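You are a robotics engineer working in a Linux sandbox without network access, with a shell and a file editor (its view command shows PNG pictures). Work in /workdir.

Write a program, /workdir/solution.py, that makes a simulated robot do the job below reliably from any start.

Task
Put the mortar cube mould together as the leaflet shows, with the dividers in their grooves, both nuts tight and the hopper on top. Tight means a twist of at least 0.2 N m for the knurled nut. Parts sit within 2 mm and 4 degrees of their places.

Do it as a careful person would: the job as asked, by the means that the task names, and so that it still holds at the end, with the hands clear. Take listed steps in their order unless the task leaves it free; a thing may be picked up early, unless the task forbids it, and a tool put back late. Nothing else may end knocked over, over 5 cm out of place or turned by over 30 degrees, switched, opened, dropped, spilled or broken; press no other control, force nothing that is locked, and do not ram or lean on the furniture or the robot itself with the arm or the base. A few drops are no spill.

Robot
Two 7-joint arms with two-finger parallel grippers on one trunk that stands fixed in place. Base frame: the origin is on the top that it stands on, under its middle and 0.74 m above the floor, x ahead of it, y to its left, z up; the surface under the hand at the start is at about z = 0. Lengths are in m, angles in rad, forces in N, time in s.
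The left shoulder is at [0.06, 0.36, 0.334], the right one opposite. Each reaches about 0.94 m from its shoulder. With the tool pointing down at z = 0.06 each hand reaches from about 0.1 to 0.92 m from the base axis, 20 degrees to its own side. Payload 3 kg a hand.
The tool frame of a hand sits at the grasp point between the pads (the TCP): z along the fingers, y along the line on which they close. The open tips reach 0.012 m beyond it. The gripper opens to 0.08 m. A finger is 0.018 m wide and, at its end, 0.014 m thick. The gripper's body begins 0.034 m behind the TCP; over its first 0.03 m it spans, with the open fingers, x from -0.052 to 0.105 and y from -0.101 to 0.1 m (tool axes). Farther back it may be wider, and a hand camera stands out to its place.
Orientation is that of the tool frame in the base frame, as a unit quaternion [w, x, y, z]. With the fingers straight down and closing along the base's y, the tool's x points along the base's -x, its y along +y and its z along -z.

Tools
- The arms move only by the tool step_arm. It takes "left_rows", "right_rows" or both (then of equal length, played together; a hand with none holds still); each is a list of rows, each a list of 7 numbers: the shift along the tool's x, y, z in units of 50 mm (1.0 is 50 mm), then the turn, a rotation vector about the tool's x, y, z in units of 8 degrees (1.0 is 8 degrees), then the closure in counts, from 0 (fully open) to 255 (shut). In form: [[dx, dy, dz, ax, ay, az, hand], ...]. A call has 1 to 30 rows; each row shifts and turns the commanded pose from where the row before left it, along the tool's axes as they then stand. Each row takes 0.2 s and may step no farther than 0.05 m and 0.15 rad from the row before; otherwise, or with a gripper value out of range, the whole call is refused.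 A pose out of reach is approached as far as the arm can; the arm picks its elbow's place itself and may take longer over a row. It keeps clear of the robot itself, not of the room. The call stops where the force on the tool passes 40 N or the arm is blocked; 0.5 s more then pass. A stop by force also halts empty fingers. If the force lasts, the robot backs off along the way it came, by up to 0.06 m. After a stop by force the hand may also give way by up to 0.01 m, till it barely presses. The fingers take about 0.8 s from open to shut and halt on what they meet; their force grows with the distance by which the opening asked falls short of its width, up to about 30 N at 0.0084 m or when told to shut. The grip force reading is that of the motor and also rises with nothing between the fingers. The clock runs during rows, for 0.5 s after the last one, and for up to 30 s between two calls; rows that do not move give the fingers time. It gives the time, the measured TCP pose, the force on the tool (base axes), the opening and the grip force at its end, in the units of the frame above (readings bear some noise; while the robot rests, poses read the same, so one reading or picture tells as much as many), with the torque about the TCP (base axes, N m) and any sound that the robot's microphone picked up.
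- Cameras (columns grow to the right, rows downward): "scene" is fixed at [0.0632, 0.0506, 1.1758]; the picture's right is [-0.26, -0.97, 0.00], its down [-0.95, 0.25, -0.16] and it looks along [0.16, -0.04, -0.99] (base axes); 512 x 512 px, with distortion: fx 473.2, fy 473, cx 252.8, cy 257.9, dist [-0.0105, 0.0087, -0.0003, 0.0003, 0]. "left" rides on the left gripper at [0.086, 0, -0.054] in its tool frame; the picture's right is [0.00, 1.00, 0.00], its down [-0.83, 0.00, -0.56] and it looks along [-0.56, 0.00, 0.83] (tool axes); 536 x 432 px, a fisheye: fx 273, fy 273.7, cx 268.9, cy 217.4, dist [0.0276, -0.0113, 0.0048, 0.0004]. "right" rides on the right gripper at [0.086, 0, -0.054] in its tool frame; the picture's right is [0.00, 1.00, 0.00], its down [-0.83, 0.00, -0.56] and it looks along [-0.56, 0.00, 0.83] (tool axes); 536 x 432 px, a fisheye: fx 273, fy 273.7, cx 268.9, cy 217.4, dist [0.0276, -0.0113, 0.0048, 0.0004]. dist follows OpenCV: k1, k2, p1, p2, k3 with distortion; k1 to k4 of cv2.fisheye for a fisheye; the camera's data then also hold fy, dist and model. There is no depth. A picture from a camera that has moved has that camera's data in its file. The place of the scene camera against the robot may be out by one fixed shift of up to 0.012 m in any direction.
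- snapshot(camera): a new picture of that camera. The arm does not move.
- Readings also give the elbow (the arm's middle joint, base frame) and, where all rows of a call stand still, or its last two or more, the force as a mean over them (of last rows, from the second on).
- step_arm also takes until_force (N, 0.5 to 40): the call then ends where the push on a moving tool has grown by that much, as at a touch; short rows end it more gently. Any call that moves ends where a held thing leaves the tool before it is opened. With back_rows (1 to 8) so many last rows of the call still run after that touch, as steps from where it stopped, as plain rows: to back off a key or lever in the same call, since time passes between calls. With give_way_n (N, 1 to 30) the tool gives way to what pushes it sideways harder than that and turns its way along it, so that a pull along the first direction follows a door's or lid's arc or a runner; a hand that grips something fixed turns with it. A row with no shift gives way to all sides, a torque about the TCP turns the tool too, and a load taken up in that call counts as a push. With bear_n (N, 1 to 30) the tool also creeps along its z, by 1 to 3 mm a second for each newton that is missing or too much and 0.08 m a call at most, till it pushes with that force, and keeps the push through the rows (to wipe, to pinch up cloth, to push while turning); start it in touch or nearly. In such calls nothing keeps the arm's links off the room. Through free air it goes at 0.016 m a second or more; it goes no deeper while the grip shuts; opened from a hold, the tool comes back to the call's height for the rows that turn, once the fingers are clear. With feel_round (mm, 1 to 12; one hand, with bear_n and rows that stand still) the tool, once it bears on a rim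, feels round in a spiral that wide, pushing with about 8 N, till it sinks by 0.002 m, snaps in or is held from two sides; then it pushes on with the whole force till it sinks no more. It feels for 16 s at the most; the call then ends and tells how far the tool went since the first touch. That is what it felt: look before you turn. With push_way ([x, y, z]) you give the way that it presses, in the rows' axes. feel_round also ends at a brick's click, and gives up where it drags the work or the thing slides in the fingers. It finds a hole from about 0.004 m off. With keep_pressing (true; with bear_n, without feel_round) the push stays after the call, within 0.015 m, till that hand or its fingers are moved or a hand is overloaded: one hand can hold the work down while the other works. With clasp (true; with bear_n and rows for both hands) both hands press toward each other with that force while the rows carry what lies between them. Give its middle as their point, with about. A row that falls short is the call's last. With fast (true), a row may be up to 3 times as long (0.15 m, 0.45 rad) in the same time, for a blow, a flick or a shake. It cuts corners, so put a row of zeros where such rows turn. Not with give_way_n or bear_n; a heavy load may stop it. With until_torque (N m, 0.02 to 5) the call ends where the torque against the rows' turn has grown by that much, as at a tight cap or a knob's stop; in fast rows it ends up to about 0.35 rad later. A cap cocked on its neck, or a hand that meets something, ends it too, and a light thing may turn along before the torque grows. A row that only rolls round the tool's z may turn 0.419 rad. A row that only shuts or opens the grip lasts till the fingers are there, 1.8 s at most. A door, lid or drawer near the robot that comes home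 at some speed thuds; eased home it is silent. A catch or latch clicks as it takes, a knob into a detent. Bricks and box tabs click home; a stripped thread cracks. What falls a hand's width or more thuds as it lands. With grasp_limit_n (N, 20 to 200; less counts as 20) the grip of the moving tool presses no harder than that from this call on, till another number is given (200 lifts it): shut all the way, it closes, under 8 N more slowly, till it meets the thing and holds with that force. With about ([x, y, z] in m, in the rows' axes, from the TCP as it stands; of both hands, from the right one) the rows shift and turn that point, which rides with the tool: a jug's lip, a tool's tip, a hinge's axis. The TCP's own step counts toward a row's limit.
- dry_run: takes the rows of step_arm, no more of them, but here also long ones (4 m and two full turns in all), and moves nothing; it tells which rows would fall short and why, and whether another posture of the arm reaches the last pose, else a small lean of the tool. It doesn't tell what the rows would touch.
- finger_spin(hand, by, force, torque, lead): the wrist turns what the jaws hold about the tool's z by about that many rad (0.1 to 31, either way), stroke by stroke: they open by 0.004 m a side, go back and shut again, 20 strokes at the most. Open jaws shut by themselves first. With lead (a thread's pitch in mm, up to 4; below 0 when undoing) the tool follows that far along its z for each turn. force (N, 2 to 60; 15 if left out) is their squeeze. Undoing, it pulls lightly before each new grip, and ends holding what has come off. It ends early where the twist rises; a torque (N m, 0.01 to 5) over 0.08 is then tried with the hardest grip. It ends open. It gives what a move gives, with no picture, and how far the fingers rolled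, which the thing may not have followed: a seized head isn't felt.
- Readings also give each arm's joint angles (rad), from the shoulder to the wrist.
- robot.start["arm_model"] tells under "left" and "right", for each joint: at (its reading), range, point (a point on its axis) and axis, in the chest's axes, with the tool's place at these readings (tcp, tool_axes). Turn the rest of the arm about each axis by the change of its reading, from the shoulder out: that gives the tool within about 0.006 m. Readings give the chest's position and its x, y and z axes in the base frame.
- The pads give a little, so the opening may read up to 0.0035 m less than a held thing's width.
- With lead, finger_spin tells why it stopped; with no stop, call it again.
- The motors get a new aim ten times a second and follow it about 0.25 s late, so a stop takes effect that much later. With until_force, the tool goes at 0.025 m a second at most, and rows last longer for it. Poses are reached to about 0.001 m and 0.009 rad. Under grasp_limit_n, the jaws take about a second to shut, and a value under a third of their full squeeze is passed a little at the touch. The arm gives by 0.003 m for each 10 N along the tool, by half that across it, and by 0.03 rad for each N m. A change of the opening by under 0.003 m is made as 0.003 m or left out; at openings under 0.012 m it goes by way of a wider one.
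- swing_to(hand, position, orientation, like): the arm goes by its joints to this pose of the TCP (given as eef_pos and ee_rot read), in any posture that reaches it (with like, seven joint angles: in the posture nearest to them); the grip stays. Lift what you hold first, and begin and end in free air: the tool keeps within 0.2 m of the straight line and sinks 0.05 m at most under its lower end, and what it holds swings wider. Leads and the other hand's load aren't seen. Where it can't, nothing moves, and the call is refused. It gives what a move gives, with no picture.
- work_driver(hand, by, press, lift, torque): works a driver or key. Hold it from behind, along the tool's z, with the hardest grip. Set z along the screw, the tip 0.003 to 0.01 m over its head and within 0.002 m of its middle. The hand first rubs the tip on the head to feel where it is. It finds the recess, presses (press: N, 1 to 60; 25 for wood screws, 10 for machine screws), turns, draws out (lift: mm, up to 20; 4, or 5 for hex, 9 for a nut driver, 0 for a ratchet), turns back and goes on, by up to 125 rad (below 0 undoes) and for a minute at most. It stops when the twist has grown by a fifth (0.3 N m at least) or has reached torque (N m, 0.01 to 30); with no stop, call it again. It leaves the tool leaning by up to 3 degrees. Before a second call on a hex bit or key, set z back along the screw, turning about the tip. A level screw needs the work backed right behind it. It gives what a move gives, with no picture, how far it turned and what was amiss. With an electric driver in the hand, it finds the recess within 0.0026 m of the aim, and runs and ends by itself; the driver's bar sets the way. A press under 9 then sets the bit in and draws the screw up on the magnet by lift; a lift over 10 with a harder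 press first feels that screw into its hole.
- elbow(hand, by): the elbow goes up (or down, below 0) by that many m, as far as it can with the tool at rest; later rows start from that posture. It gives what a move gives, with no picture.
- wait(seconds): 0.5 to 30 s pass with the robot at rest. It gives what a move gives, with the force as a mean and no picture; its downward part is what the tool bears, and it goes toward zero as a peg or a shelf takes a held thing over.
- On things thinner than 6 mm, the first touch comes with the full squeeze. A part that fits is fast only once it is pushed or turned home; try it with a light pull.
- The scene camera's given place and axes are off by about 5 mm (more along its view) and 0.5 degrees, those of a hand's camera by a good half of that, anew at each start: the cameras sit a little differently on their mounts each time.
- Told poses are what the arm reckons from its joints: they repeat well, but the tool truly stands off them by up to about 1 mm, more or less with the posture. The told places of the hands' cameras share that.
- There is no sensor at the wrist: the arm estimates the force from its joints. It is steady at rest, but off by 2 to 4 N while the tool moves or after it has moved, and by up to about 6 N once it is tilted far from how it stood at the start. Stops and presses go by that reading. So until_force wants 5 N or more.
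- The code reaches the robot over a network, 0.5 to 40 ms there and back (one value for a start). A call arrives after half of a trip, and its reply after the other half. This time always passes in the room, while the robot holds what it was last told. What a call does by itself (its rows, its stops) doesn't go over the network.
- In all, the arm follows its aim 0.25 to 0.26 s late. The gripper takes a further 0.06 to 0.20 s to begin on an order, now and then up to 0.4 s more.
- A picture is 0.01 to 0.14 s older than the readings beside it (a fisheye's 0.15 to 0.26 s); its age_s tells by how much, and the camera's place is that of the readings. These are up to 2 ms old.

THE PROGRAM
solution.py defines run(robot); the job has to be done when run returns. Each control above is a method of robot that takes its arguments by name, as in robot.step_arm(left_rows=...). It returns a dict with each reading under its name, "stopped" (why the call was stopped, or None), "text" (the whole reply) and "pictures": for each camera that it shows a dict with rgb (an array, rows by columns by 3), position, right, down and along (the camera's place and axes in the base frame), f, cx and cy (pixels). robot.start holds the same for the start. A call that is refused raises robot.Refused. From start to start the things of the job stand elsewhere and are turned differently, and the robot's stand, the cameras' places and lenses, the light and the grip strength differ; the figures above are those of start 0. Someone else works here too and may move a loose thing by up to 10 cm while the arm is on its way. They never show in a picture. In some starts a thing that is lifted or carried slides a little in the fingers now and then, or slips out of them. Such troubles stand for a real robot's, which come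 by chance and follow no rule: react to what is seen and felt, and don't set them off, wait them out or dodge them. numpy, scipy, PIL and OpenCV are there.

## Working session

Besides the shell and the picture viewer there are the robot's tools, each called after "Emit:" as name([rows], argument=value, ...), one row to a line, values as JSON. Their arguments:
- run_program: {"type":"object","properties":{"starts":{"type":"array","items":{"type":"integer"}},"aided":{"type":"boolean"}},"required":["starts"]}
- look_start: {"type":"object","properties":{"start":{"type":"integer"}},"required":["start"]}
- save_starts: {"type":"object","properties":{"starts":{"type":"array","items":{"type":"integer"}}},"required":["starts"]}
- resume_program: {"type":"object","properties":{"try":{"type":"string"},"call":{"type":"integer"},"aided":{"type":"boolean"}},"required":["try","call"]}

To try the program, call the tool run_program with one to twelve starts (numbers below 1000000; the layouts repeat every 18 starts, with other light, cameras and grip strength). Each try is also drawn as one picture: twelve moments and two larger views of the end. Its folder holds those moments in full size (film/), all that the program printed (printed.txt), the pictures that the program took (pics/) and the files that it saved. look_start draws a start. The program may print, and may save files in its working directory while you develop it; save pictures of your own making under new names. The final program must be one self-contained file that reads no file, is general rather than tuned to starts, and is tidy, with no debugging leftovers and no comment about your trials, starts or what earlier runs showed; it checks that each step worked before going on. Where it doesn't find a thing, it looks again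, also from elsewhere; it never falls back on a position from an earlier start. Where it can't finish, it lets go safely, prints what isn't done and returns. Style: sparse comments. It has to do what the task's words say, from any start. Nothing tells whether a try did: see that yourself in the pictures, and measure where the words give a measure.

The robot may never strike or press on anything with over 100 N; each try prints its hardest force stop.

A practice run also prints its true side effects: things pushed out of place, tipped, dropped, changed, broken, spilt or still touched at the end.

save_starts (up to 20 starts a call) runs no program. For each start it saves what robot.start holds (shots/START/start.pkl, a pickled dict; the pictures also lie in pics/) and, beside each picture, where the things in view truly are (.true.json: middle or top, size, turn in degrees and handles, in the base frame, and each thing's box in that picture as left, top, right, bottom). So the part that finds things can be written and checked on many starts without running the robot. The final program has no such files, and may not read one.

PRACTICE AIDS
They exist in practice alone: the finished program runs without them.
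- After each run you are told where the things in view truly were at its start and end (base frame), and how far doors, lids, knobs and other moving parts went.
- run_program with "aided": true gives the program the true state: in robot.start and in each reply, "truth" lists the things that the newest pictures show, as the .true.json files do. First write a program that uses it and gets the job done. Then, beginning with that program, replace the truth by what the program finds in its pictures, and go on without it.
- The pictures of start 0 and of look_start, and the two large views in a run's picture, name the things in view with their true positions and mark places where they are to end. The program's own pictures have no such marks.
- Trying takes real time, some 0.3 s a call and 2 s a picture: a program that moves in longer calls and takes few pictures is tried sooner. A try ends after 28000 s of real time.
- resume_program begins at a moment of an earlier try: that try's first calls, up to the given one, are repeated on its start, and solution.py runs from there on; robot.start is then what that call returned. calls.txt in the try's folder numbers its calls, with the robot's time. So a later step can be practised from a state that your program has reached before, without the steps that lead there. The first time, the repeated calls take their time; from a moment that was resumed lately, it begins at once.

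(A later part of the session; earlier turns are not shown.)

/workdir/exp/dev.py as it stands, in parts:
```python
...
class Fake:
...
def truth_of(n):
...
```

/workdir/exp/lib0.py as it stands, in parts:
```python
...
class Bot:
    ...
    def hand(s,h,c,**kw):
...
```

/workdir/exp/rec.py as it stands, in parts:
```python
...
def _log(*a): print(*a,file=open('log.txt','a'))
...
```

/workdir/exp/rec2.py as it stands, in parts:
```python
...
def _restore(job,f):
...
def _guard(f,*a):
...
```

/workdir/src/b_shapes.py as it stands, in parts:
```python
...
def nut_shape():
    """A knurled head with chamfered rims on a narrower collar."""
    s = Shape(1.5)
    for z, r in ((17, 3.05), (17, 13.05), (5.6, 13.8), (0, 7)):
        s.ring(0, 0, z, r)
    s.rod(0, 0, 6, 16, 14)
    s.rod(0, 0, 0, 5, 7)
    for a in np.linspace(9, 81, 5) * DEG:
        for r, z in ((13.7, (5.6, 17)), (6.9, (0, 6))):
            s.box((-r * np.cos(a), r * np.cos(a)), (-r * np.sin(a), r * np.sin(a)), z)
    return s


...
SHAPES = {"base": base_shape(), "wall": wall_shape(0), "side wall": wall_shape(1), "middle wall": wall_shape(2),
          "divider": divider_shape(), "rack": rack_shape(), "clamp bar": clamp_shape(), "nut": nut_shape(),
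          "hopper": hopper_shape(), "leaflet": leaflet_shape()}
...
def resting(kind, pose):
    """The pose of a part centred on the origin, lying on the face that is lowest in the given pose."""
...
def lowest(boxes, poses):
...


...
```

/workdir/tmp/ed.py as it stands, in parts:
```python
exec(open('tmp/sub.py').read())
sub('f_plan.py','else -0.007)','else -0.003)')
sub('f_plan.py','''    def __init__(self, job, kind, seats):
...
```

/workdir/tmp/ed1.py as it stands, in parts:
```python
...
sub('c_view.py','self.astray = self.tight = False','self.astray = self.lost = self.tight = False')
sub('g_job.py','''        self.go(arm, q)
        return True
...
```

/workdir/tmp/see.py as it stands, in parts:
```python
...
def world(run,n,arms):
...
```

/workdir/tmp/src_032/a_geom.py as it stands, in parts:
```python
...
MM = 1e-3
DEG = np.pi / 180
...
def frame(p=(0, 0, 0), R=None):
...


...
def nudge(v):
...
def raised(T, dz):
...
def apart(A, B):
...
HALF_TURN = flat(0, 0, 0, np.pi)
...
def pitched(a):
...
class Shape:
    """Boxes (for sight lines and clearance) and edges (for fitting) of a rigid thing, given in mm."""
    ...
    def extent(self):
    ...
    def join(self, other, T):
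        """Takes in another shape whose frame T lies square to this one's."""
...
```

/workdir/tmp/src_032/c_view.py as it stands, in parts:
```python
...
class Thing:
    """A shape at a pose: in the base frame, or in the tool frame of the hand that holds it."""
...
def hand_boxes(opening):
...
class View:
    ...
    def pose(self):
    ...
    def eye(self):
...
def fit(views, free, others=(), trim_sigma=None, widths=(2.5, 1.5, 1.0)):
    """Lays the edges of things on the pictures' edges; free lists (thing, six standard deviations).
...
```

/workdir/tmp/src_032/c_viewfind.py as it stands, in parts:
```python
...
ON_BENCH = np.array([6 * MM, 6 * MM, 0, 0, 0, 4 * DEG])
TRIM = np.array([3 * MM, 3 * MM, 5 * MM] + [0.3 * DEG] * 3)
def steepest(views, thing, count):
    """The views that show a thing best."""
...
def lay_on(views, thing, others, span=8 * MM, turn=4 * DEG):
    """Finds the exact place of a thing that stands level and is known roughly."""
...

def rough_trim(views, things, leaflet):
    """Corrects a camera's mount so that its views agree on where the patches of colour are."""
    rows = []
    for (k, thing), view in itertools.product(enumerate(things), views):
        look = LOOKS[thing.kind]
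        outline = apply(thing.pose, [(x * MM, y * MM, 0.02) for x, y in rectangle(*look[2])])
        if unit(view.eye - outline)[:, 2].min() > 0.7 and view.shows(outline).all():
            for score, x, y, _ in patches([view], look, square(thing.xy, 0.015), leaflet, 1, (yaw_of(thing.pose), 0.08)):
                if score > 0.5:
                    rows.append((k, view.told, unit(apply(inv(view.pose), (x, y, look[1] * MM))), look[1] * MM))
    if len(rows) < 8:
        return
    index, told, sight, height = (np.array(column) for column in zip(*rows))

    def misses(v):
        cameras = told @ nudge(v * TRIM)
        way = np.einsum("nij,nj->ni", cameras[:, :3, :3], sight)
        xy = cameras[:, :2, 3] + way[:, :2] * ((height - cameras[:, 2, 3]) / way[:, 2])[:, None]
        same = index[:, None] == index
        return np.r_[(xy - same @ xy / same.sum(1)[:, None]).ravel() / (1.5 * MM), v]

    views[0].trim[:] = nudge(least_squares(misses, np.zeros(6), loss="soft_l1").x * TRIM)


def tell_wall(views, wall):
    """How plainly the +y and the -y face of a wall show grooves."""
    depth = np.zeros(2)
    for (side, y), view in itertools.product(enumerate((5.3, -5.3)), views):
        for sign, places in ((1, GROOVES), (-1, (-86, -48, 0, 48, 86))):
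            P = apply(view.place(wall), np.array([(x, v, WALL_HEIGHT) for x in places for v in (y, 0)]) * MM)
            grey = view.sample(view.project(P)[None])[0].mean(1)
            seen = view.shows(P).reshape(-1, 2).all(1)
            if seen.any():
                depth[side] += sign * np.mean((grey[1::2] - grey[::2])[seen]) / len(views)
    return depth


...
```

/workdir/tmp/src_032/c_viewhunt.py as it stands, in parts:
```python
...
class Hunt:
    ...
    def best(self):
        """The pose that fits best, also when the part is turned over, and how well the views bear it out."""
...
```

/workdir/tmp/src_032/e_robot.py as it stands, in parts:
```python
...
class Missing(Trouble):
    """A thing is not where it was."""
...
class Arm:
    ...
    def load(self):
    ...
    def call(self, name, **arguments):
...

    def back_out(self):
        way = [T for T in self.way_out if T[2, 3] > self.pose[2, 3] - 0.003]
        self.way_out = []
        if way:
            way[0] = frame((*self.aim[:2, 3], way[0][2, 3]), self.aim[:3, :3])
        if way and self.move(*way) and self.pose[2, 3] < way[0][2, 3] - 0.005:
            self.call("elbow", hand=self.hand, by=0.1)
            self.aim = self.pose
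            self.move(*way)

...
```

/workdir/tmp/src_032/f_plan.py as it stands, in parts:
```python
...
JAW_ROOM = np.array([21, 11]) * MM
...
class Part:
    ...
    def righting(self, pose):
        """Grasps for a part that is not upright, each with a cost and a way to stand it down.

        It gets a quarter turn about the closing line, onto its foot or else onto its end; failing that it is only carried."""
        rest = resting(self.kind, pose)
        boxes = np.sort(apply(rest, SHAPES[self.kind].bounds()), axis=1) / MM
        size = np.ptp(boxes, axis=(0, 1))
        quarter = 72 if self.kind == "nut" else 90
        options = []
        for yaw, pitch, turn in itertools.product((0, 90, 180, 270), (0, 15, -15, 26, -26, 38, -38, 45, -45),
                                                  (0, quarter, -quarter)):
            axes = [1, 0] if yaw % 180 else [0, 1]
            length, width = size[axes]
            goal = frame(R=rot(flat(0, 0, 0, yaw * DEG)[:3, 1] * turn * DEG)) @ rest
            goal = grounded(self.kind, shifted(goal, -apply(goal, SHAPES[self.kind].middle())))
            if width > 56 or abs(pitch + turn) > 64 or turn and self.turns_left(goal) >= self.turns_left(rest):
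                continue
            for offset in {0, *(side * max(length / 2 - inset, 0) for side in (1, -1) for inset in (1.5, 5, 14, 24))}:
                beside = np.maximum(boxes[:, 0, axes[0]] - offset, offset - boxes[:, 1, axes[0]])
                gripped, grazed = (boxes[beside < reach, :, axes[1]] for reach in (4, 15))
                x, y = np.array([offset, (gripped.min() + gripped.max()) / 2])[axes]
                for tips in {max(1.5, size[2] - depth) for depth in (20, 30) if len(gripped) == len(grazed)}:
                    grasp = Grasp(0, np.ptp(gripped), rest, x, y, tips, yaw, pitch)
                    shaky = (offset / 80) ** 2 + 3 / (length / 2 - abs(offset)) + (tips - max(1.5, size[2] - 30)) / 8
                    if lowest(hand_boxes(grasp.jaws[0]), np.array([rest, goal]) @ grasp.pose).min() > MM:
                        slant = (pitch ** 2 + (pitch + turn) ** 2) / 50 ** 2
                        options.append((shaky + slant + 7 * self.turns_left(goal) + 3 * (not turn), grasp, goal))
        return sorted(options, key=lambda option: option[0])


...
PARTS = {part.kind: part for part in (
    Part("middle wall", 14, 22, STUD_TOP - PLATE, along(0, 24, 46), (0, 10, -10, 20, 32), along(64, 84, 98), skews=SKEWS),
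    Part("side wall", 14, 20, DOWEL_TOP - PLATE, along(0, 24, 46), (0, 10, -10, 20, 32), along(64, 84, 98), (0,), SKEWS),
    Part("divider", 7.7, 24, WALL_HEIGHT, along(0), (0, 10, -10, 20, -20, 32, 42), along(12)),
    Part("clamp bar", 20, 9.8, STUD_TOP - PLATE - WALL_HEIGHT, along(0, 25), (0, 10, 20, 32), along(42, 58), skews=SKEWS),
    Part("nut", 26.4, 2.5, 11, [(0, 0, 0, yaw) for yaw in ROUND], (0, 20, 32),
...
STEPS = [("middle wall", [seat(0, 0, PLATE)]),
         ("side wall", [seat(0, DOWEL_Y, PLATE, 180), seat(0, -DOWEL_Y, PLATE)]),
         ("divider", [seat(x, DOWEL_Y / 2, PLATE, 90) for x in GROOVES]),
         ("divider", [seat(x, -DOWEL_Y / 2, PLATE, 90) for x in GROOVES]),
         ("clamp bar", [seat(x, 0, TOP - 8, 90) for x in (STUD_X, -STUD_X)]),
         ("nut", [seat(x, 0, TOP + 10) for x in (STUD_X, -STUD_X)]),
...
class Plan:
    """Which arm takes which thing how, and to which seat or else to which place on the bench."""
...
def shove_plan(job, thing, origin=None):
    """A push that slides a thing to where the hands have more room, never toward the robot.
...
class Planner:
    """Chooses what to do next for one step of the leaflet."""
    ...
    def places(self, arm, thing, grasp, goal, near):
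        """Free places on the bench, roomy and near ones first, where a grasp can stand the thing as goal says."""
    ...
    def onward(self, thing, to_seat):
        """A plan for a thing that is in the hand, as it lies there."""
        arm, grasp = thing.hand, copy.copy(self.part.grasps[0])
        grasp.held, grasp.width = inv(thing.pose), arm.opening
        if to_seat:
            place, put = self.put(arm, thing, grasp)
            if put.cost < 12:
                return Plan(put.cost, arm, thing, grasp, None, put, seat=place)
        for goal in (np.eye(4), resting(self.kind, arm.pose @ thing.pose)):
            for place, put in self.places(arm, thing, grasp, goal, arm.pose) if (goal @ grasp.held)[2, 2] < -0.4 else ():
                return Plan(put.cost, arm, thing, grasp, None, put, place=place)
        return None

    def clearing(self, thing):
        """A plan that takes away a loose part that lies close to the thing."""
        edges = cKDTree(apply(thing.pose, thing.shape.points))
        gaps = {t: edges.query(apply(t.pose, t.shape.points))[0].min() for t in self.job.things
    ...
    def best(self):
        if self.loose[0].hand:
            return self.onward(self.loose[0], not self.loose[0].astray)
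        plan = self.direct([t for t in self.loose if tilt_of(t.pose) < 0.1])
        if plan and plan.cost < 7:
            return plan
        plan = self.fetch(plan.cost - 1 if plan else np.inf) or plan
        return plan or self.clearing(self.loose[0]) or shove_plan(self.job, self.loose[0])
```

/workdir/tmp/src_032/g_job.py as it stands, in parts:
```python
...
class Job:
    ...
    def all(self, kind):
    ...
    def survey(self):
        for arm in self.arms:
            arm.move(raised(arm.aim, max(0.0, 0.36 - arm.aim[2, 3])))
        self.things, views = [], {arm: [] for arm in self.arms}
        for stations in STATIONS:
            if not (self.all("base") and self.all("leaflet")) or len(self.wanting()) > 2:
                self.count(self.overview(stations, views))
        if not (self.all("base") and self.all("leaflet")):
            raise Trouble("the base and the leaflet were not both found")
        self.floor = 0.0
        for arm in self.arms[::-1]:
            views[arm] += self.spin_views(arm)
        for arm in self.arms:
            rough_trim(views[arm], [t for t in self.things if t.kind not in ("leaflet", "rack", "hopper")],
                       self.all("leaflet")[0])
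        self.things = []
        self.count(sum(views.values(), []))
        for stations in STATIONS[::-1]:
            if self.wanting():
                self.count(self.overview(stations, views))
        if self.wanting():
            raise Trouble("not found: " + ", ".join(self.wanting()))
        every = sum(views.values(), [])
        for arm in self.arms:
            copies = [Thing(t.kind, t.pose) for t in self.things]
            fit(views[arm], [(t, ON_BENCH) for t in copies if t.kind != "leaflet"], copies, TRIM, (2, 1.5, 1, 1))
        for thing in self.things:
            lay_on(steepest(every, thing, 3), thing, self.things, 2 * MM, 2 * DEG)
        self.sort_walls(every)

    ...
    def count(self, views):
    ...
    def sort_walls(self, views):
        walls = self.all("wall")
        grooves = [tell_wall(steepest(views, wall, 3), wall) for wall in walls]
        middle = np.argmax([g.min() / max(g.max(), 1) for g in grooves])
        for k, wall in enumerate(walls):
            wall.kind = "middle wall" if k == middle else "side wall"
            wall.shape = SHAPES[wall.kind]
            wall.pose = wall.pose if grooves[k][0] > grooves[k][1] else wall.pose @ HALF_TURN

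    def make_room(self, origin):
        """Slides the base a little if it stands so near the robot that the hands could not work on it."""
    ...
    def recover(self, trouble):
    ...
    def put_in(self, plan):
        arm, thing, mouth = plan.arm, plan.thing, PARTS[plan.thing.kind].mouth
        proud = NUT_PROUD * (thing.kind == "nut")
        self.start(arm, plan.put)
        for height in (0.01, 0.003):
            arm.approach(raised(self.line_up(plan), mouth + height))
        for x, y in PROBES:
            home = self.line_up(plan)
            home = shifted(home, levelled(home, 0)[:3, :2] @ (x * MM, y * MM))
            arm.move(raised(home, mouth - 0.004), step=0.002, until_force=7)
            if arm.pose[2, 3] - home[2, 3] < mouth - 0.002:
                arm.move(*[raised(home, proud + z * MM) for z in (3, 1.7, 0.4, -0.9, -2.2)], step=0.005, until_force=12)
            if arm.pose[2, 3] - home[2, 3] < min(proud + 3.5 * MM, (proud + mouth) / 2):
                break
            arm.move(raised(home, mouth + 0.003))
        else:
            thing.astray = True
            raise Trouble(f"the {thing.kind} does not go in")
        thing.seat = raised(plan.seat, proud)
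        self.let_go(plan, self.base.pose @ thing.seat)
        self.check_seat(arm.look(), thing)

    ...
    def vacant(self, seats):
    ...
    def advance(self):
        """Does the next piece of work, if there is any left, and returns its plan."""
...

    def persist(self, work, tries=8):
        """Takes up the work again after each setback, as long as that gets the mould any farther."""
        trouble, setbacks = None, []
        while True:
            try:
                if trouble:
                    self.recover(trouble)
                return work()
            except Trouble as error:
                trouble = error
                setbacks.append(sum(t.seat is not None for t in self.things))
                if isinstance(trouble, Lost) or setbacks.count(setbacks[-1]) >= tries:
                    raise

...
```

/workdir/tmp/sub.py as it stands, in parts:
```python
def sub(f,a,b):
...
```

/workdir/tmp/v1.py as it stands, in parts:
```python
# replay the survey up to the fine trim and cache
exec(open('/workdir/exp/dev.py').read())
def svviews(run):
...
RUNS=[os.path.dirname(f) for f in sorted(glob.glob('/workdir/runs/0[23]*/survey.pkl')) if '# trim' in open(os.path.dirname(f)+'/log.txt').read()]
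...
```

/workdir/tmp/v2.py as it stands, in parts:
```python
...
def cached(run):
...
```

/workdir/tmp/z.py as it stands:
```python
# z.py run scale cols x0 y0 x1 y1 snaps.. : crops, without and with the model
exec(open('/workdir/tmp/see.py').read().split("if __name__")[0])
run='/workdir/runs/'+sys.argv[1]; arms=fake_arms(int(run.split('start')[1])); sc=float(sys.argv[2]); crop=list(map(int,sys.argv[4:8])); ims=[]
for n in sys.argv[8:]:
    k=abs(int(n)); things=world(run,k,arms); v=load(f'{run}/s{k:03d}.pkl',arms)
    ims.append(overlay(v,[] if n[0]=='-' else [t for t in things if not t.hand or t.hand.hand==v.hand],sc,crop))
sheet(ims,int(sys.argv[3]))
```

```bash
cd /workdir && export OMP_NUM_THREADS=1 && cat > tmp/e.py <<'EOF'
exec(open('tmp/sub.py').read())
sub('c_viewfind.py','''def tell_wall(views, wall):''','''def fine_trim(views, things):
    """Corrects a camera's mount so that its views agree on the edges of the things, till it no longer changes."""
    copies = [Thing(t.kind, t.pose) for t in things]
    for _ in range(8):
        before = views[0].trim.copy()
        fit(views, [(t, ON_BENCH) for t in copies if t.kind != "leaflet"], copies, TRIM, (3, 2, 1.5, 1, 1))
        if apart(before, views[0].trim)[0] < 0.1 * MM:
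            return


def tell_wall(views, wall):''')
sub('g_job.py','''            copies = [Thing(t.kind, t.pose) for t in self.things]
            fit(views[arm], [(t, ON_BENCH) for t in copies if t.kind != "leaflet"], copies, TRIM, (2, 1.5, 1, 1))
''','''            fine_trim(views[arm], self.things)
''')
EOF
python tmp/e.py; cat > tmp/v3.py <<'EOF'
exec(open('/workdir/tmp/v2.py').read().split("if __name__=='__main__':\n  for run in sys")[0])
rng=np.random.default_rng(1)
for run in RUNS[int(sys.argv[1])::2]:
    job,views=cached(run); n=int(run.split('start')[1]); line=run[14:]+' %d'%len(job.things); every=sum(views.values(),[])
    for arm in job.arms:
        r=arm.trim.copy(); arm.trim[:]=r@nudge(rng.normal(size=6)*TRIM*.6); fine_trim(views[arm],job.things); p=arm.trim.copy()
        arm.trim[:]=r; fine_trim(views[arm],job.things); line+=' d=%.1f'%(apart(p,arm.trim)[0]*1e3)
    T=truth_of(n)
    for span in (2,10):
        things=[Thing(t.kind,t.pose) for t in job.things]
        for thing in things: lay_on(steepest(every, thing, 3), thing, things, span * MM, 2 * DEG)
        err=[(min(np.linalg.norm(t.xy-u.xy) for t in things if t.kind in u.kind)*1e3,u.kind) for u in T]
        line+=' | %.1f %s'%(np.median([e for e,_ in err]),[(round(e,1),k) for e,k in err if e>2.6] or '')
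    print(line,flush=True)
EOF
time (python tmp/v3.py 0 > tmp/o0 & python tmp/v3.py 1 > tmp/o1; wait); cat tmp/o0 tmp/o1 | sed 's/np.float64//g' | cut -c1-200
```

```text
021_start14 20 d=0.0 d=0.0 | 0.6  | 0.6 
021_start26 20 d=0.0 d=0.0 | 0.7  | 0.7 
021_start38 20 d=0.0 d=0.1 | 0.8  | 0.8 
021_start42 20 d=0.4 d=0.0 | 1.4 [((2.8), 'divider'), ((3.0), 'divider'), ((3.3), 'clamp bar'), ((3.5), 'clamp bar'), ((3.1), 'nut')] | 2.0 [((7.2), 'middle wall'), ((2.8), 'divider'), ((3.0), 'divide
021_start45 20 d=0.0 d=0.0 | 1.1  | 1.1 
021_start47 20 d=0.1 d=0.0 | 0.8  | 0.8 
022_start0 20 d=0.0 d=0.0 | 0.9  | 1.0 
022_start12 20 d=0.0 d=0.0 | 1.3  | 1.3 
022_start16 20 d=0.0 d=0.0 | 0.6  | 0.6 
022_start21 20 d=0.0 d=0.0 | 0.7  | 0.7 
022_start3 20 d=0.0 d=0.0 | 0.6  | 0.7 
022_start46 20 d=0.0 d=0.0 | 0.5  | 0.5 
023_start54 20 d=0.0 d=0.0 | 0.5  | 0.5 
023_start58 20 d=0.0 d=0.0 | 0.6  | 0.6 
023_start60 20 d=0.0 d=0.0 | 0.5  | 0.5 
023_start66 20 d=0.0 d=0.0 | 0.6  | 0.6 
023_start70 20 d=0.0 d=0.1 | 0.9  | 0.9 
023_start76 20 d=0.0 d=0.0 | 0.7  | 0.7 
032_start24 19 d=0.0 d=0.0 | 0.9 [((6.7), 'middle wall'), ((242.5), 'side wall'), ((7.5), 'divider'), ((7.4), 'divider'), ((3.2), 'hopper')] | 0.5 [((237.9), 'side wall'), ((3.1), 'hopper')]
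032_start27 20 d=0.0 d=0.0 | 0.6  | 0.6 
032_start30 20 d=0.0 d=0.0 | 0.8  | 0.8 
032_start41 20 d=0.0 d=0.0 | 0.5  | 0.5 
032_start51 20 d=0.0 d=0.0 | 0.4  | 0.4 
032_start56 20 d=0.0 d=0.0 | 0.6  | 0.6 
021_start19 20 d=0.0 d=0.0 | 0.6  | 0.6 
021_start33 20 d=0.0 d=0.0 | 0.6  | 0.6 [((7.9), 'middle wall')]
021_start40 20 d=0.0 d=0.1 | 0.9  | 0.9 
021_start43 20 d=0.0 d=0.0 | 1.0  | 1.1 
021_start46 20 d=0.0 d=0.0 | 0.5  | 0.6 
021_start53 20 d=0.0 d=0.0 | 0.4  | 0.4 
022_start10 20 d=0.0 d=0.0 | 0.4  | 0.4 
022_start13 20 d=0.0 d=0.0 | 0.9  | 0.9 
022_start18 20 d=0.0 d=0.0 | 0.8  | 0.8 
022_start22 20 d=0.0 d=0.0 | 0.6  | 0.6 
022_start4 20 d=0.0 d=0.0 | 0.6  | 0.6 
022_start5 20 d=0.0 d=0.0 | 1.0  | 1.0 
023_start57 20 d=0.0 d=0.0 | 0.4  | 0.5 
023_start59 20 d=0.0 d=0.0 | 0.8  | 0.8 
023_start64 20 d=0.0 d=0.0 | 0.5  | 0.5 
023_start67 20 d=0.0 d=0.0 | 1.0  | 1.0 
023_start71 20 d=0.0 d=0.0 | 0.5  | 0.5 
023_start82 20 d=0.0 d=0.0 | 0.7  | 0.7 
032_start25 20 d=0.0 d=0.0 | 0.4  | 0.4 
032_start28 20 d=0.0 d=0.0 | 0.5  | 0.5 
032_start35 20 d=0.0 d=0.0 | 0.5  | 0.6 
032_start44 20 d=0.0 d=0.0 | 0.6  | 0.6 
032_start55 20 d=0.0 d=0.0 | 0.7  | 0.7 
032_start94 20 d=0.0 d=0.0 | 0.5  | 0.5 
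real	7m51.752s
user	15m32.955s
sys	0m1.132s
```

```bash
cd /workdir && export OMP_NUM_THREADS=1 && cat > tmp/e.py <<'EOF'
exec(open('tmp/sub.py').read())
sub('c_viewfind.py','''def rough_trim(views, things, leaflet):
    """Corrects a camera's mount so that its views agree on where the patches of colour are."""
    rows = []
    for (k, thing), view in itertools.product(enumerate(things), views):
''','''def rough_trim(views, things):
    """Corrects a camera's mount so that its views agree on where the patches of colour are."""
    rows, leaflet = [], next(t for t in things if t.kind == "leaflet")
    plain = [t for t in things if t.kind not in ("leaflet", "rack", "hopper")]
    for (k, thing), view in itertools.product(enumerate(plain), views):
''')
sub('g_job.py','''        for arm in self.arms:
            rough_trim(views[arm], [t for t in self.things if t.kind not in ("leaflet", "rack", "hopper")],
                       self.all("leaflet")[0])
        self.things = []
        self.count(sum(views.values(), []))
''','''        for trim in (rough_trim, fine_trim):
            for arm in self.arms:
                trim(views[arm], self.things)
            self.things = []
            self.count(sum(views.values(), []))
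''')
sub('g_job.py','''        every = sum(views.values(), [])
        for arm in self.arms:
            fine_trim(views[arm], self.things)
        for thing in self.things:
            lay_on(steepest(every, thing, 3), thing, self.things, 2 * MM, 2 * DEG)
        self.sort_walls(every)
''','''        self.sort_walls(sum(views.values(), []))
''')
EOF
python tmp/e.py; cat > tmp/v4.py <<'EOF'
exec(open('/workdir/tmp/v2.py').read().split("if __name__=='__main__':\n  for run in sys")[0])
for run in RUNS[int(sys.argv[1])::2]:
    job,views=cached(run); n=int(run.split('start')[1]); every=sum(views.values(),[])
    for arm in job.arms: fine_trim(views[arm],job.things)
    job.things=[]; job.count(every); line=run[14:]+' %d'%len(job.things)
    if len(job.all('wall'))==3: job.sort_walls(every)
    err=[(min(np.linalg.norm(t.xy-u.xy) for t in job.things if t.kind in u.kind)*1e3,u.kind) for u in truth_of(n)]
    line+=' | %.1f %s'%(np.median([e for e,_ in err]),[(round(e,1),k) for e,k in err if e>2.6] or '')
    print(line,flush=True)
EOF
time (python tmp/v4.py 0 > tmp/o0 & python tmp/v4.py 1 > tmp/o1; wait); cat tmp/o0 tmp/o1 | sed 's/np.float64//g' | cut -c1-200 | awk 'NF>4 || $2!=20 || $4>1.1'; cat tmp/o0 tmp/o1 | wc -l
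```

```text
021_start42 20 | 1.4 [((2.8), 'divider'), ((2.7), 'divider'), ((3.3), 'clamp bar'), ((3.7), 'clamp bar'), ((3.1), 'nut')]
022_start12 20 | 1.3 
023_start70 20 | 0.9 [((8.3), 'side wall')]
032_start24 20 | 0.5 [((3.2), 'hopper')]
48
real	6m39.741s
user	13m4.927s
sys	0m1.048s
```

```bash
cd /workdir && export OMP_NUM_THREADS=1 && cat > tmp/v5.py <<'EOF'
exec(open('/workdir/tmp/v2.py').read().split("if __name__=='__main__':\n  for run in sys")[0])
bad=n=0
for run in RUNS[int(sys.argv[1])::2]:
    job,views=svviews(run); every=sum(views.values(),[])
    tr,ts=pickle.load(open(run+'/survey.pkl','rb'))
    for a in job.arms: a.trim[:]=tr[a.hand][0]
    job.things=[Thing(k,p) for k,p,*_ in ts]
    if 'start24' in run:
        for arm in job.arms: fine_trim(views[arm],job.things)
    T=truth_of(int(run.split('start')[1]))
    for w in [t for t in job.things if 'wall' in t.kind]:
        p=w.pose; u=min(T,key=lambda u:np.linalg.norm(u.xy-w.xy))
        if u.kind!=w.kind: continue
        for dx in (0,8,-8):
            w.pose=frame(u.pose[:3,3],p[:3,:3])@frame((dx*MM,0,0)); lay_on(steepest(every,w,3),w,job.things,10*MM,DEG)
            e=np.linalg.norm(w.xy-u.xy)*1e3; n+=1
            if e>3: bad+=1; print(run[14:],w.kind,dx,e)
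        w.pose=p
print(bad,n)
EOF
time (python tmp/v5.py 0 & python tmp/v5.py 1; wait)
```

```text
022_start18 side wall -8 8.556453216432597
022_start18 side wall -8 8.465647721762648
022_start4 side wall -8 8.5012326224428
023_start64 side wall -8 14.06970728763521
032_start25 side wall 8 9.032581597522537
5 216
021_start42 side wall 8 7.97130154757153
021_start42 middle wall 8 7.147444481449263
022_start0 side wall -8 9.083639316718386
022_start0 side wall -8 7.608574138198096
022_start12 middle wall -8 7.5043262069351515
023_start54 side wall 8 8.59161049859292
023_start54 side wall -8 8.773532691301579
032_start24 side wall 8 5.929373998766141
032_start51 middle wall 8 8.761416064026275
9 216
real	0m30.346s
user	0m52.098s
sys	0m0.795s
```

```bash
cd /workdir && sed -n 1,125p src/e_robot.py; cat exp/t_hunt.py
```

```text
# ---------------------------------------------------------------- moving an arm

PARK = np.array([-0.6, -0.6, 0, 1.9, 0, 1.84, -0.6])
READY = np.array([0.4, -0.3, 0, 2.3, 0, 1.15, -0.8])
JOINT_WEIGHTS = np.array([1, 1.5, 1, 1.2, 0.6, 0.6, 0.3])
SELF_MARGIN, SWING_MARGIN = 0.023, 0.018
OPEN = 0.08
ROW_UNITS = np.array([0.05] * 3 + [8 * DEG] * 3)


class Trouble(Exception):
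    """A step did not work out."""


class Blocked(Trouble):
    """An arm cannot go where it was to go."""


class Lost(Trouble):
    """A thing was looked for everywhere in vain."""


class Slid(Trouble):
    """A held thing no longer lies in the fingers as it was planned."""


class Missing(Trouble):
    """A thing is not where it was."""

    def __init__(self, thing, why="is not where it was"):
        super().__init__(f"the {thing.kind} {why}")
        thing.lost = True


class Room:
    """What one arm has to keep clear of."""

    def __init__(self, arm, things, floor=0.0, other_q=None):
        self.arm, self.floor = arm, floor
        other = arm.other
        self.other = other.chain.balls(other.q if other_q is None else other_q)
        self.tall, self.all = Obstacles(), Obstacles()
        leaflet = next((t for t in things if t.kind == "leaflet"), None)
        used = np.array([t.xy for t in things if not t.hand] + [arm.pose[:2, 3]])
        borders = [(side * np.pi / 2, max(0.76, (side * used[:, 1]).max() + 0.2)) for side in (1, -1)]
        if leaflet:
            borders.append((yaw_of(leaflet.pose), leaflet.xy @ leaflet.pose[:2, 0] + 0.2))
        else:
            borders += [(a, max(0.68, (used @ (np.cos(a), np.sin(a))).max() + 0.15)) for a in (0.27, -0.27)]
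        for group in (self.tall, self.all):
            group.add(MAST, np.eye(4), 0.004)
            for yaw, distance in borders:
                group.add(ROOM_WALL, flat(0, 0, 0, yaw) @ frame((distance, 0, 0)), 0.0)
            if leaflet:
                group.add(LEAFLET_SHEET, leaflet.pose @ pitched(-SHEET_LEAN), 0.007)
                group.add(LEAFLET_STAND, leaflet.pose, 0.007)
        for one in (arm, other):
            self.all.add(PEDESTAL, flat(*one.chain.shoulder[:2]), 0.003)
        for thing in things:
            if thing.kind != "leaflet" and not thing.hand:
                self.all.add(thing.shape.bounds(), thing.pose, 0.0015)
                if apply(thing.pose, thing.shape.points)[:, 2].max() > 0.1:
                    self.tall.add(thing.shape.extent(), thing.pose, 0.01)

    def hand_gap(self, tools, opening):
        boxes = hand_boxes(opening)
        low = lowest(boxes, tools) - self.floor
        return np.minimum(self.all.to_boxes(boxes, tools), low + 0.03 * (low > 0))

    def load_gap(self, tools, load):
        kind, grip = load
        return self.all.to_boxes(SHAPES[kind].bounds(), tools @ grip)

    def arm_gap(self, q, load=None):
        chain = self.arm.chain
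        balls, tools = chain.balls(q), chain.tools(q)
        trunk = np.concatenate([balls[:, LINK <= 3], np.repeat(self.other, len(balls), 0)], 1)
        links = balls[:, (LINK >= 3) & (LINK <= 6)]
        height = (links[..., 2] - links[..., 3]).min(1) - self.floor
        gaps = [self.tall.to_balls(links), height - 0.02,
                ball_gaps(balls[:, (LINK >= 2) & (LINK <= 6)], self.other) - SELF_MARGIN,
                ball_gaps(links[:, -6:], balls[:, LINK <= 2]) - SELF_MARGIN,
                boxes_to_balls(HAND, tools, trunk) - SELF_MARGIN]
        if height.min() < 0.11:
            gaps[0][height < 0.11] = self.all.to_balls(links[height < 0.11]) - 0.004
        if load:
            gaps.append(boxes_to_balls(SHAPES[load[0]].bounds(), tools @ load[1], trunk))
        return np.min(gaps, 0)

    def swing_gap(self, q, opening, load):
        """The least gap of postures on the way: the hand points downward and stays over all that could be moved."""
        tools = self.arm.chain.tools(q)
        gaps = [self.arm_gap(q, load), self.hand_gap(tools, opening), 0.1 * (-0.2 - tools[:, 2, 2]),
                tools[:, 2, 3] - 0.08, 0.5 * self.arm.chain.slack(q).min(1)]
        if load:
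            gaps += [self.load_gap(tools, load), lowest(SHAPES[load[0]].bounds(), tools @ load[1]) - 0.05]
        return np.min(gaps, 0)

    def strain(self, q, load=None):
        """How awkward postures are; infinite where they are not allowed."""
        slack, gap = self.arm.chain.slack(q), self.arm_gap(q, load)
        cost = (8 * (np.maximum(0.3 - slack, 0) ** 2).sum(1) + 0.12 * q[:, 2] ** 2 + 0.25 * q[:, 4] ** 2
                + 3 * np.maximum(1.0 - q[:, 3], 0) ** 2 + 60 * np.maximum(0.018 - gap, 0))
        return np.where((slack.min(1) > 0.03) & (gap > 0), cost, np.inf)

    def posture(self, path, load=None, near=None):
        """The best posture at the last of the tool poses from which straight moves pass all: (cost, posture)."""
        chain = self.arm.chain
        q = chain.postures(path[0])
        if not len(q):
            return np.inf, None
        cost = self.strain(q, load)
        order = np.argsort(cost)[:np.isfinite(cost).sum()]
        order = np.r_[order[:12:2], order[12::max(1, len(order) // 14)]]
        q, cost = q[order], cost[order]
        for A, B in zip(path, path[1:]):
            d, a = apart(A, B)
            n = int(max(d / 0.035, a / 0.15)) + 1
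            for k in range(n):
                if len(q):
                    q, ok = chain.follow(q, between(A, B, (k + 1) / n))
                    cost = np.where(ok, np.maximum(cost, self.strain(q, load)), np.inf)
                    q, cost = q[np.isfinite(cost)], cost[np.isfinite(cost)]
exec(open('/workdir/tmp/see.py').read().split("if __name__")[0])
import re
def cases():
    out=[]
    for f in sorted(glob.glob('/workdir/runs/020_*/log.txt')):
        for l in open(f):
            m=re.match(r'## drop (.*) (\d+) (\d+) (\d+)$',l)
            if m: out.append((os.path.dirname(f),m[1],int(m[2]),int(m[3]),int(m[4])))
    return out
def crop(v,t,others,sc=2,r=None):
    c=v.project(apply(t.pose,t.shape.extent()[0].mean(0))); r=r or (125 if np.ptp(t.shape.extent()[0],axis=0).max()>.1 else 50)
    c=np.clip(c,r,(536-r,432-r)); s=250/r/2
    return overlay(v,[t],s,(c[0]-r,c[1]-r,c[0]+r,c[1]+r),others)
def one(run,kind,i,a,b):
    arms=fake_arms(int(run.split('start')[1])); things=world(run,a,arms); t=things[i] if isinstance(i,int) else i(things); assert t.kind==kind
    views=[load(f'{run}/s{n:03d}.pkl',arms) for n in range(a,b)]; others=[o for o in things if o is not t]
    t0=time.time(); h=Hunt(views,t,others,t.xy,.2); t1=time.time(); f=Thing(kind,h.best()[0])
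    P=apply(f.pose,list(itertools.product(*f.shape.extent()[0].T))); c=P.mean(0)
    tr=[x for v in views for x in (v.truth or []) if KIND.get(x['name'])==kind]
    x=min(tr,key=lambda x:np.linalg.norm(np.array(x['centre'][:2])-c[:2]),default=None)
    print(run[-2:],a,kind,'sup %.2f %.0f'%support(views,f,others),'up',f.pose[2,:3],'z %.0f %.0f'%(P[:,2].min()*1e3,P[:,2].max()*1e3),'away %.0f'%(np.linalg.norm(c[:2]-t.xy)*1e3),x and ('err %.0f'%(np.linalg.norm(np.array(x['centre'][:2])-c[:2])*1e3),x['foot_top_z']),'%.0f+%.0fs'%(t1-t0,time.time()-t1),flush=True)
    return crop(views[0],f,others)
if __name__=='__main__':
    cs=cases(); sel=eval(sys.argv[1]); sheet([one(*cs[k]) for k in sel],6,f'/workdir/tmp/{sys.argv[2]}.png')
```

```bash
cd /workdir && export OMP_NUM_THREADS=1 && cat > tmp/e.py <<'EOF'
exec(open('tmp/sub.py').read())
sub('g_job.py','''            wall.pose = wall.pose if grooves[k][0] > grooves[k][1] else wall.pose @ HALF_TURN
''','''            wall.pose = wall.pose if grooves[k][0] > grooves[k][1] else wall.pose @ HALF_TURN
            lay_on(steepest(views, wall, 3), wall, self.things, 10 * MM, 1 * DEG)
''')
sub('e_robot.py','''    def back_out(self):''','''    def feel_round(self):
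        """Bears down on a rim and circles till what is held sinks in."""
        rows = {self.hand + "_rows": [[0, 0, 0, 0, 0, 0, self.closure]] * 2}
        self.call("step_arm", **rows, bear_n=9, feel_round=5, push_way=(-self.pose[2, :3]).tolist())
        self.aim = self.pose

    def back_out(self):''')
sub('g_job.py','''step=0.005, until_force=12)
''','''step=0.005, until_force=12)
            elif thing.kind == "nut":
                arm.feel_round()
''')
sub('f_plan.py','''        for goal in (np.eye(4), resting(self.kind, arm.pose @ thing.pose)):
            for place, put in self.places(arm, thing, grasp, goal, arm.pose) if (goal @ grasp.held)[2, 2] < -0.4 else ():
                return Plan(put.cost, arm, thing, grasp, None, put, place=place)
        return None
''','''        for goal in (np.eye(4), resting(self.kind, arm.pose @ thing.pose)):
            tool = goal @ grasp.held
            drop = max(MM - lowest(hand_boxes(grasp.width + JAW_ROOM[0]), tool[None])[0], 0)
            if tool[2, 2] < -0.4 and drop < 8 * MM:
                for place, put in self.places(arm, thing, grasp, raised(goal, drop), arm.pose):
                    return Plan(put.cost, arm, thing, grasp, None, put, place=place)
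        return None
''')
sub('f_plan.py','''        if self.loose[0].hand:
            return self.onward(self.loose[0], not self.loose[0].astray)
''','''        first = self.loose[0]
        if first.hand:
            return self.onward(first, not first.astray) or self.onward(first, True)
''')
sub('f_plan.py','''        return plan or self.clearing(self.loose[0]) or shove_plan(self.job, self.loose[0])''','''        return plan or self.clearing(first) or shove_plan(self.job, first)''')
sub('g_job.py','def persist(self, work, tries=8):','def persist(self, work, tries=12):')
EOF
python tmp/e.py; python - <<'EOF'
exec(open('/workdir/exp/dev.py').read())
print(SHAPES['nut'].extent()*1e3)
src=open('src/f_plan.py').read()
for q in (72,80,90):
  exec(src.replace('quarter = 72','quarter = %d'%q))
  for pose in (pitched(np.pi),pitched(-np.pi/2)):
    o=PARTS['nut'].righting(pose); print(q,len(o))
    for c,g,goal in o[:4]: print('  %.1f w %.1f'%(c,g.width*1e3),g.pose[:3,3]*1e3,'pick %.0f put %.0f'%(np.arcsin((resting('nut',pose)@g.pose)[2,0])/DEG,np.arcsin((goal@g.pose)[2,0])/DEG),goal[2,:3])
EOF
grep -n '"nut"' src/c_viewfind.py; (python exp/t_hunt.py "[k for k,c in enumerate(cs) if c[1]=='nut']" m)
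```

```text
[[[-13.53 -13.53   0.  ]
  [ 13.53  13.53  17.  ]]]
72 158
  8.3 w 27.1 [0.   0.   0.65] pick 45 put -27 [ 0.95  0.   -0.31]
  8.3 w 27.1 [0.   0.   0.65] pick 45 put -27 [-0.95 -0.   -0.31]
  8.3 w 27.1 [0.   0.   0.77] pick -26 put 46 [-0.95  0.   -0.31]
  8.3 w 27.1 [0.   0.   0.77] pick -26 put 46 [ 0.95  0.   -0.31]
72 288
  1.7 w 27.1 [ 2.82  0.   12.  ] pick 45 put -27 [0.31 0.   0.95]
  1.7 w 27.1 [ 2.7  0.  12. ] pick -26 put 46 [0.31 0.   0.95]
  2.4 w 27.1 [ 8.38  0.   12.  ] pick 45 put -27 [0.31 0.   0.95]
  2.4 w 27.1 [ 8.26  0.   12.  ] pick -26 put 46 [0.31 0.   0.95]
80 146
  9.0 w 27.1 [-8.53  0.    0.77] pick -26 put 54 [-0.98  0.   -0.17]
  9.0 w 27.1 [8.53 0.   0.77] pick -26 put 54 [ 0.98  0.   -0.17]
  10.3 w 27.1 [12.03  0.    0.65] pick 45 put -35 [ 0.98  0.   -0.17]
  10.3 w 27.1 [-12.03   0.     0.65] pick 45 put -35 [-0.98 -0.   -0.17]
80 280
  10.2 w 17.0 [-0.03  0.    8.5 ] pick 0 put 0 [1. 0. 0.]
  10.2 w 17.0 [-0.03  0.    8.5 ] pick 0 put 0 [1. 0. 0.]
  10.4 w 27.1 [-0.03  0.    8.5 ] pick 0 put 0 [1. 0. 0.]
  10.4 w 27.1 [-0.03  0.    8.5 ] pick 0 put 0 [1. 0. 0.]
90 140
  17.2 w 27.1 [0.  0.  3.5] pick 0 put 0 [ 0.  0. -1.]
  17.2 w 27.1 [0.  0.  3.5] pick 0 put 0 [ 0.  0. -1.]
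  17.2 w 27.1 [0.  0.  3.5] pick 0 put 0 [ 0.  0. -1.]
  17.2 w 27.1 [0.  0.  3.5] pick 0 put 0 [ 0.  0. -1.]
90 280
  10.2 w 17.0 [-0.03  0.    8.5 ] pick 0 put 0 [1. 0. 0.]
  10.2 w 17.0 [-0.03  0.    8.5 ] pick 0 put 0 [1. 0. 0.]
  10.4 w 27.1 [-0.03  0.    8.5 ] pick 0 put 0 [1. 0. 0.]
  10.4 w 27.1 [-0.03  0.    8.5 ] pick 0 put 0 [1. 0. 0.]
25:         "clamp bar": ("red", 18, (68, 10), None, 10), "nut": ("brass", 17, (11, 11), None, 12),
105:KIT = {"leaflet": 1, "base": 1, "hopper": 1, "rack": 2, "wall": 3, "clamp bar": 2, "nut": 2, "divider": 8}
126:    turn = 0 if thing.kind == "nut" and tilt_of(thing.pose) < 0.5 else turn
36 48 nut sup 0.70 579 up [ 1. -0.  0.] z 15 42 away 64 ('err 417', [0.0, 0.017]) 3+4s
45 57 nut sup 0.75 505 up [ 0.95 -0.    0.3 ] z -2 29 away 97 ('err 4', [-0.006, 0.035]) 3+4s
46 72 nut sup 0.84 457 up [ 0. -0.  1.] z 15 32 away 13 ('err 357', [0.0, 0.017]) 3+5s
49 70 nut sup 0.78 522 up [ 1.   -0.    0.02] z 0 27 away 39 ('err 414', [0.0, 0.017]) 2+4s
```

View /workdir/tmp/m.png

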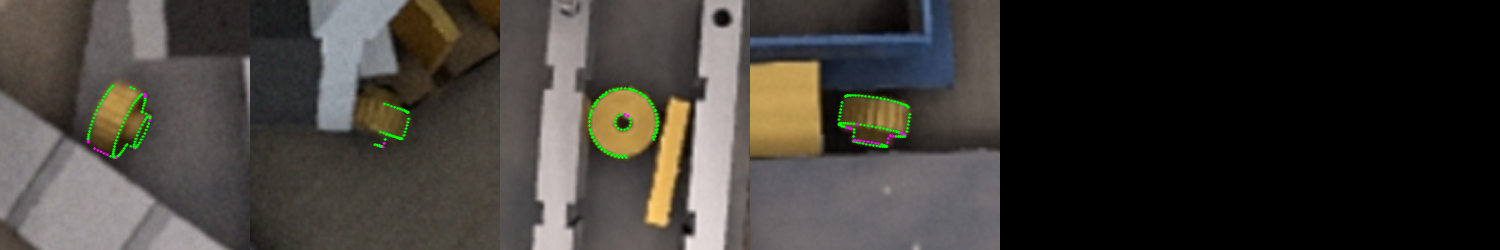

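```bash
cd /workdir && export OMP_NUM_THREADS=1 && cat > tmp/e.py <<'EOF'
exec(open('tmp/sub.py').read())
sub('b_shapes.py','(5.6, 13.8), (0, 7)):','(5.6, 13.8), (0, 7), (0, 3.05)):')
sub('b_shapes.py','((13.7, (5.6, 17)), (6.9, (0, 6)))','((13.7, (5.6, 15.5)), (6.9, (0, 17)))')
EOF
python tmp/e.py; (python tmp/k4.py 0 & python tmp/k4.py 1; wait); python tmp/k5.py
python - <<'EOF'
exec(open('/workdir/tmp/see.py').read().split("if __name__")[0])
run='/workdir/runs/032_start56'; job=Job(Fake(56)); arms={a.hand:a for a in job.arms}
job.things=world(run,183,arms); v=load(run+'/s183.pkl',arms); job.floor=0
t=[t for t in job.things if t.hand][0]; t.hand.held=t; t.astray=True
p=Planner(job,'nut',job.vacant(dict(STEPS)['nut'])).best(); print(p.place*1e3,p.seat)
EOF
cat > exp/n11.py <<'EOF'

def run(robot):
    job=Job(robot); _restore(job,'/workdir/runs/032_start55/c485.pkl'); self=job
    def test():
        real=SHAPES['nut']; F=frame((0,0,0.017))@pitched(np.pi); fl=Shape(1.5); fl.join(real,F)
        nut=min(job.all('nut'),key=lambda t:np.linalg.norm(t.xy-(.375,.232)))
        SHAPES['nut']=nut.shape=fl; nut.pose=nut.pose@F; nut.astray=True
        def turn():
            while nut.pose[2,2]<.9 or nut.hand: job.advance()
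        job.persist(turn)
        _log('## turned over',_calls[0])
        SHAPES['nut']=nut.shape=real
        job.recover(Missing(nut))
        job.persist(job.assemble); job.persist(job.withdraw)
    _guard(test)
EOF
./mk.sh exp/n11.py
```

```text
change since pick: mean [-0.14  0.19  0.22] sd [0.54 0.19 1.03] max [1.82 0.68 4.31]
first feel: mean [-0.02  0.19 -0.09] sd [0.17 0.17 0.17] max [0.57 0.52 0.76]
share [0.71 0.85 0.94 0.97 1.  ] [0.74 0.85 0.93 0.96 1.  ]
[[   -0.    1000.       0.     480.  ]
 [-1000.      -0.       0.     -40.  ]
 [    0.       0.    1000.       2.71]
 [    0.       0.       0.    1000.  ]] None
```

Emit:
resume_program(try="032_start55", call=485)

```text
start 55: the program ran to its end; ended at 719 s after 25 calls; force stops 0; side effects: none; picture: runs/034_start55/film.png
truly, at the start (base frame, m): mould base middle [0.348, 0.003, 0.038], turned 95.0 degrees; mould middle wall middle [0.139, -0.023, 0.02], turned -94.0 degrees; mould side wall middle [0.253, 0.341, 0.02], turned -97.0 degrees; mould side wall middle [0.144, -0.184, 0.02], turned 6.0 degrees; mould divider middle [0.315, 0.297, 0.026], turned -93.0 degrees; mould divider middle [0.313, 0.259, 0.026], turned -93.0 degrees; mould divider middle [0.31, 0.221, 0.026], turned -93.0 degrees; mould divider middle [0.308, 0.183, 0.026], turned -93.0 degrees; clamp bar middle [0.421, 0.412, 0.009], turned -170.0 degrees; mould divider middle [0.304, -0.227, 0.026], turned -92.0 degrees; mould divider middle [0.303, -0.265, 0.026], turned -92.0 degrees; mould divider middle [0.302, -0.303, 0.026], turned -92.0 degrees; mould divider middle [0.301, -0.341, 0.026], turned -92.0 degrees; clamp bar middle [0.181, 0.232, 0.009], turned -170.0 degrees; filling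 hopper middle [0.471, -0.388, 0.02], turned -149.0 degrees; knurled nut middle [0.474, -0.035, 0.009], turned -171.0 degrees
truly, at the end (base frame, m): mould base middle [0.348, 0.003, 0.038], turned 95.0 degrees; mould middle wall middle [0.348, 0.003, 0.035], turned -85.0 degrees; mould side wall middle [0.402, 0.008, 0.035], turned 95.0 degrees; mould side wall middle [0.294, -0.001, 0.035], turned -85.0 degrees; mould divider middle [0.377, -0.018, 0.035], turned -85.0 degrees; mould divider middle [0.314, 0.072, 0.035], turned -85.0 degrees; mould divider middle [0.319, 0.025, 0.035], turned -85.0 degrees; mould divider middle [0.323, -0.023, 0.035], turned 95.0 degrees; clamp bar middle [0.357, -0.095, 0.056], turned 95.0 degrees; mould divider middle [0.328, -0.071, 0.035], turned -85.0 degrees; mould divider middle [0.368, 0.077, 0.035], turned 95.0 degrees; mould divider middle [0.373, 0.029, 0.035], turned 95.0 degrees; mould divider middle [0.382, -0.066, 0.035], turned -85.0 degrees; clamp bar middle [0.339, 0.101, 0.056], turned -85.0 degrees; filling hopper middle [0.471, -0.388, 0.02], turned -149.0 degrees; knurled nut middle [0.399, 0.241, 0.009], turned -89.0 degrees
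FAILED Trouble('no way to move the nut')
```

```bash
cd /workdir && export OMP_NUM_THREADS=1; grep -v " wait " runs/034_start55/log.txt | cut -c1-170 | head -36; python tmp/z.py 034_start55 2 3 150 180 390 420 0 2 3 4 5 6
```

```text
## c0 plan nut right 17.2 from [375 232] grasp [0 0] pitch 0 skew 0 to [400.0 240.0 17.0][127.3 -127.3 -0.0] cpu 5
c1 696s swing_to r n=0  p=[374.4 232.7 99.0] F=[0.0 -0.2 0.0] Tz=0.13 w=0.0416 J=[1.06 0.67 0.02 1.72 -0.02 0.76 -1.74] dq=0.04
c2 696s step_arm r n=1  p=[375.3 232.5 99.2] F=[-0.2 0.1 0.3] Tz=0.12 w=0.0477
snap s000 right
# confirm nut  [376.1 230.9 17.0][-105.8 145.6 0.0] [1.00 201.71]
c5 701s step_arm r n=3 until_force=10 p=[376.0 231.0 35.6] F=[-0.6 1.8 -0.5] Tz=0.04 w=0.0477
snap s001 right
# confirm nut  [375.8 231.1 17.0][-105.8 145.6 0.0] [0.99 291.39]
c8 703s step_arm r n=1 until_force=10 p=[376.1 231.1 14.0] F=[0.0 1.8 -0.1] Tz=0.12 w=0.0477
snap s002 right
# confirm nut  [375.5 230.7 17.0][-105.3 146.0 0.0] [0.95 297.77]
c11 706s step_arm r n=1  p=[376.0 230.9 14.0] F=[-0.1 1.7 -0.2] Tz=0.11 w=0.0262
snap s003 right
# feel nut [-0.5 0.7 0.5][0.0 0.0 -0.0] 1.00
c14 708s step_arm r n=4  p=[376.0 230.8 99.4] F=[0.0 1.1 -0.3] Tz=0.1 w=0.0262
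c15 709s swing_to r n=0  p=[399.9 239.6 73.0] F=[0.1 0.8 -0.4] Tz=0.25 w=0.0262 J=[1.05 0.77 0.01 1.62 -0.01 0.75 -2.07] dq=0.01
snap s004 right
# feel nut [-0.6 0.4 0.5][0.0 0.1 -0.0] 0.95
c18 712s step_arm r n=4 until_force=9 p=[400.0 240.4 34.5] F=[0.6 0.6 0.0] Tz=0.19 w=0.0262
snap s005 right
# feel nut [-0.4 0.2 0.8][0.0 0.2 -0.0] 0.99
c21 715s step_arm r n=3 until_force=9 p=[400.2 240.6 13.7] F=[-0.6 -0.4 4.7] Tz=0.1 w=0.0262
c22 716s step_arm r n=1  p=[400.2 240.6 13.6] F=[-0.2 0.3 0.2] Tz=0.04 w=0.0483
c23 718s step_arm r n=3  p=[400.6 239.8 73.8] F=[0.0 0.8 0.4] Tz=0.08 w=0.0483
snap s006 right
# confirm nut  [400.3 240.4 17.0][127.3 -127.3 -0.0] [0.97 227.17]
## c25 plan nut None cpu 10
## c25 TROUBLE Trouble('no way to move the nut')
## c25 plan nut None cpu 10
## c25 TROUBLE Trouble('no way to move the nut')
## c25 plan nut None cpu 10
## c25 TROUBLE Trouble('no way to move the nut')
## c25 plan nut None cpu 10
## c25 TROUBLE Trouble('no way to move the nut')
## c25 plan nut None cpu 10
## c25 TROUBLE Trouble('no way to move the nut')
```

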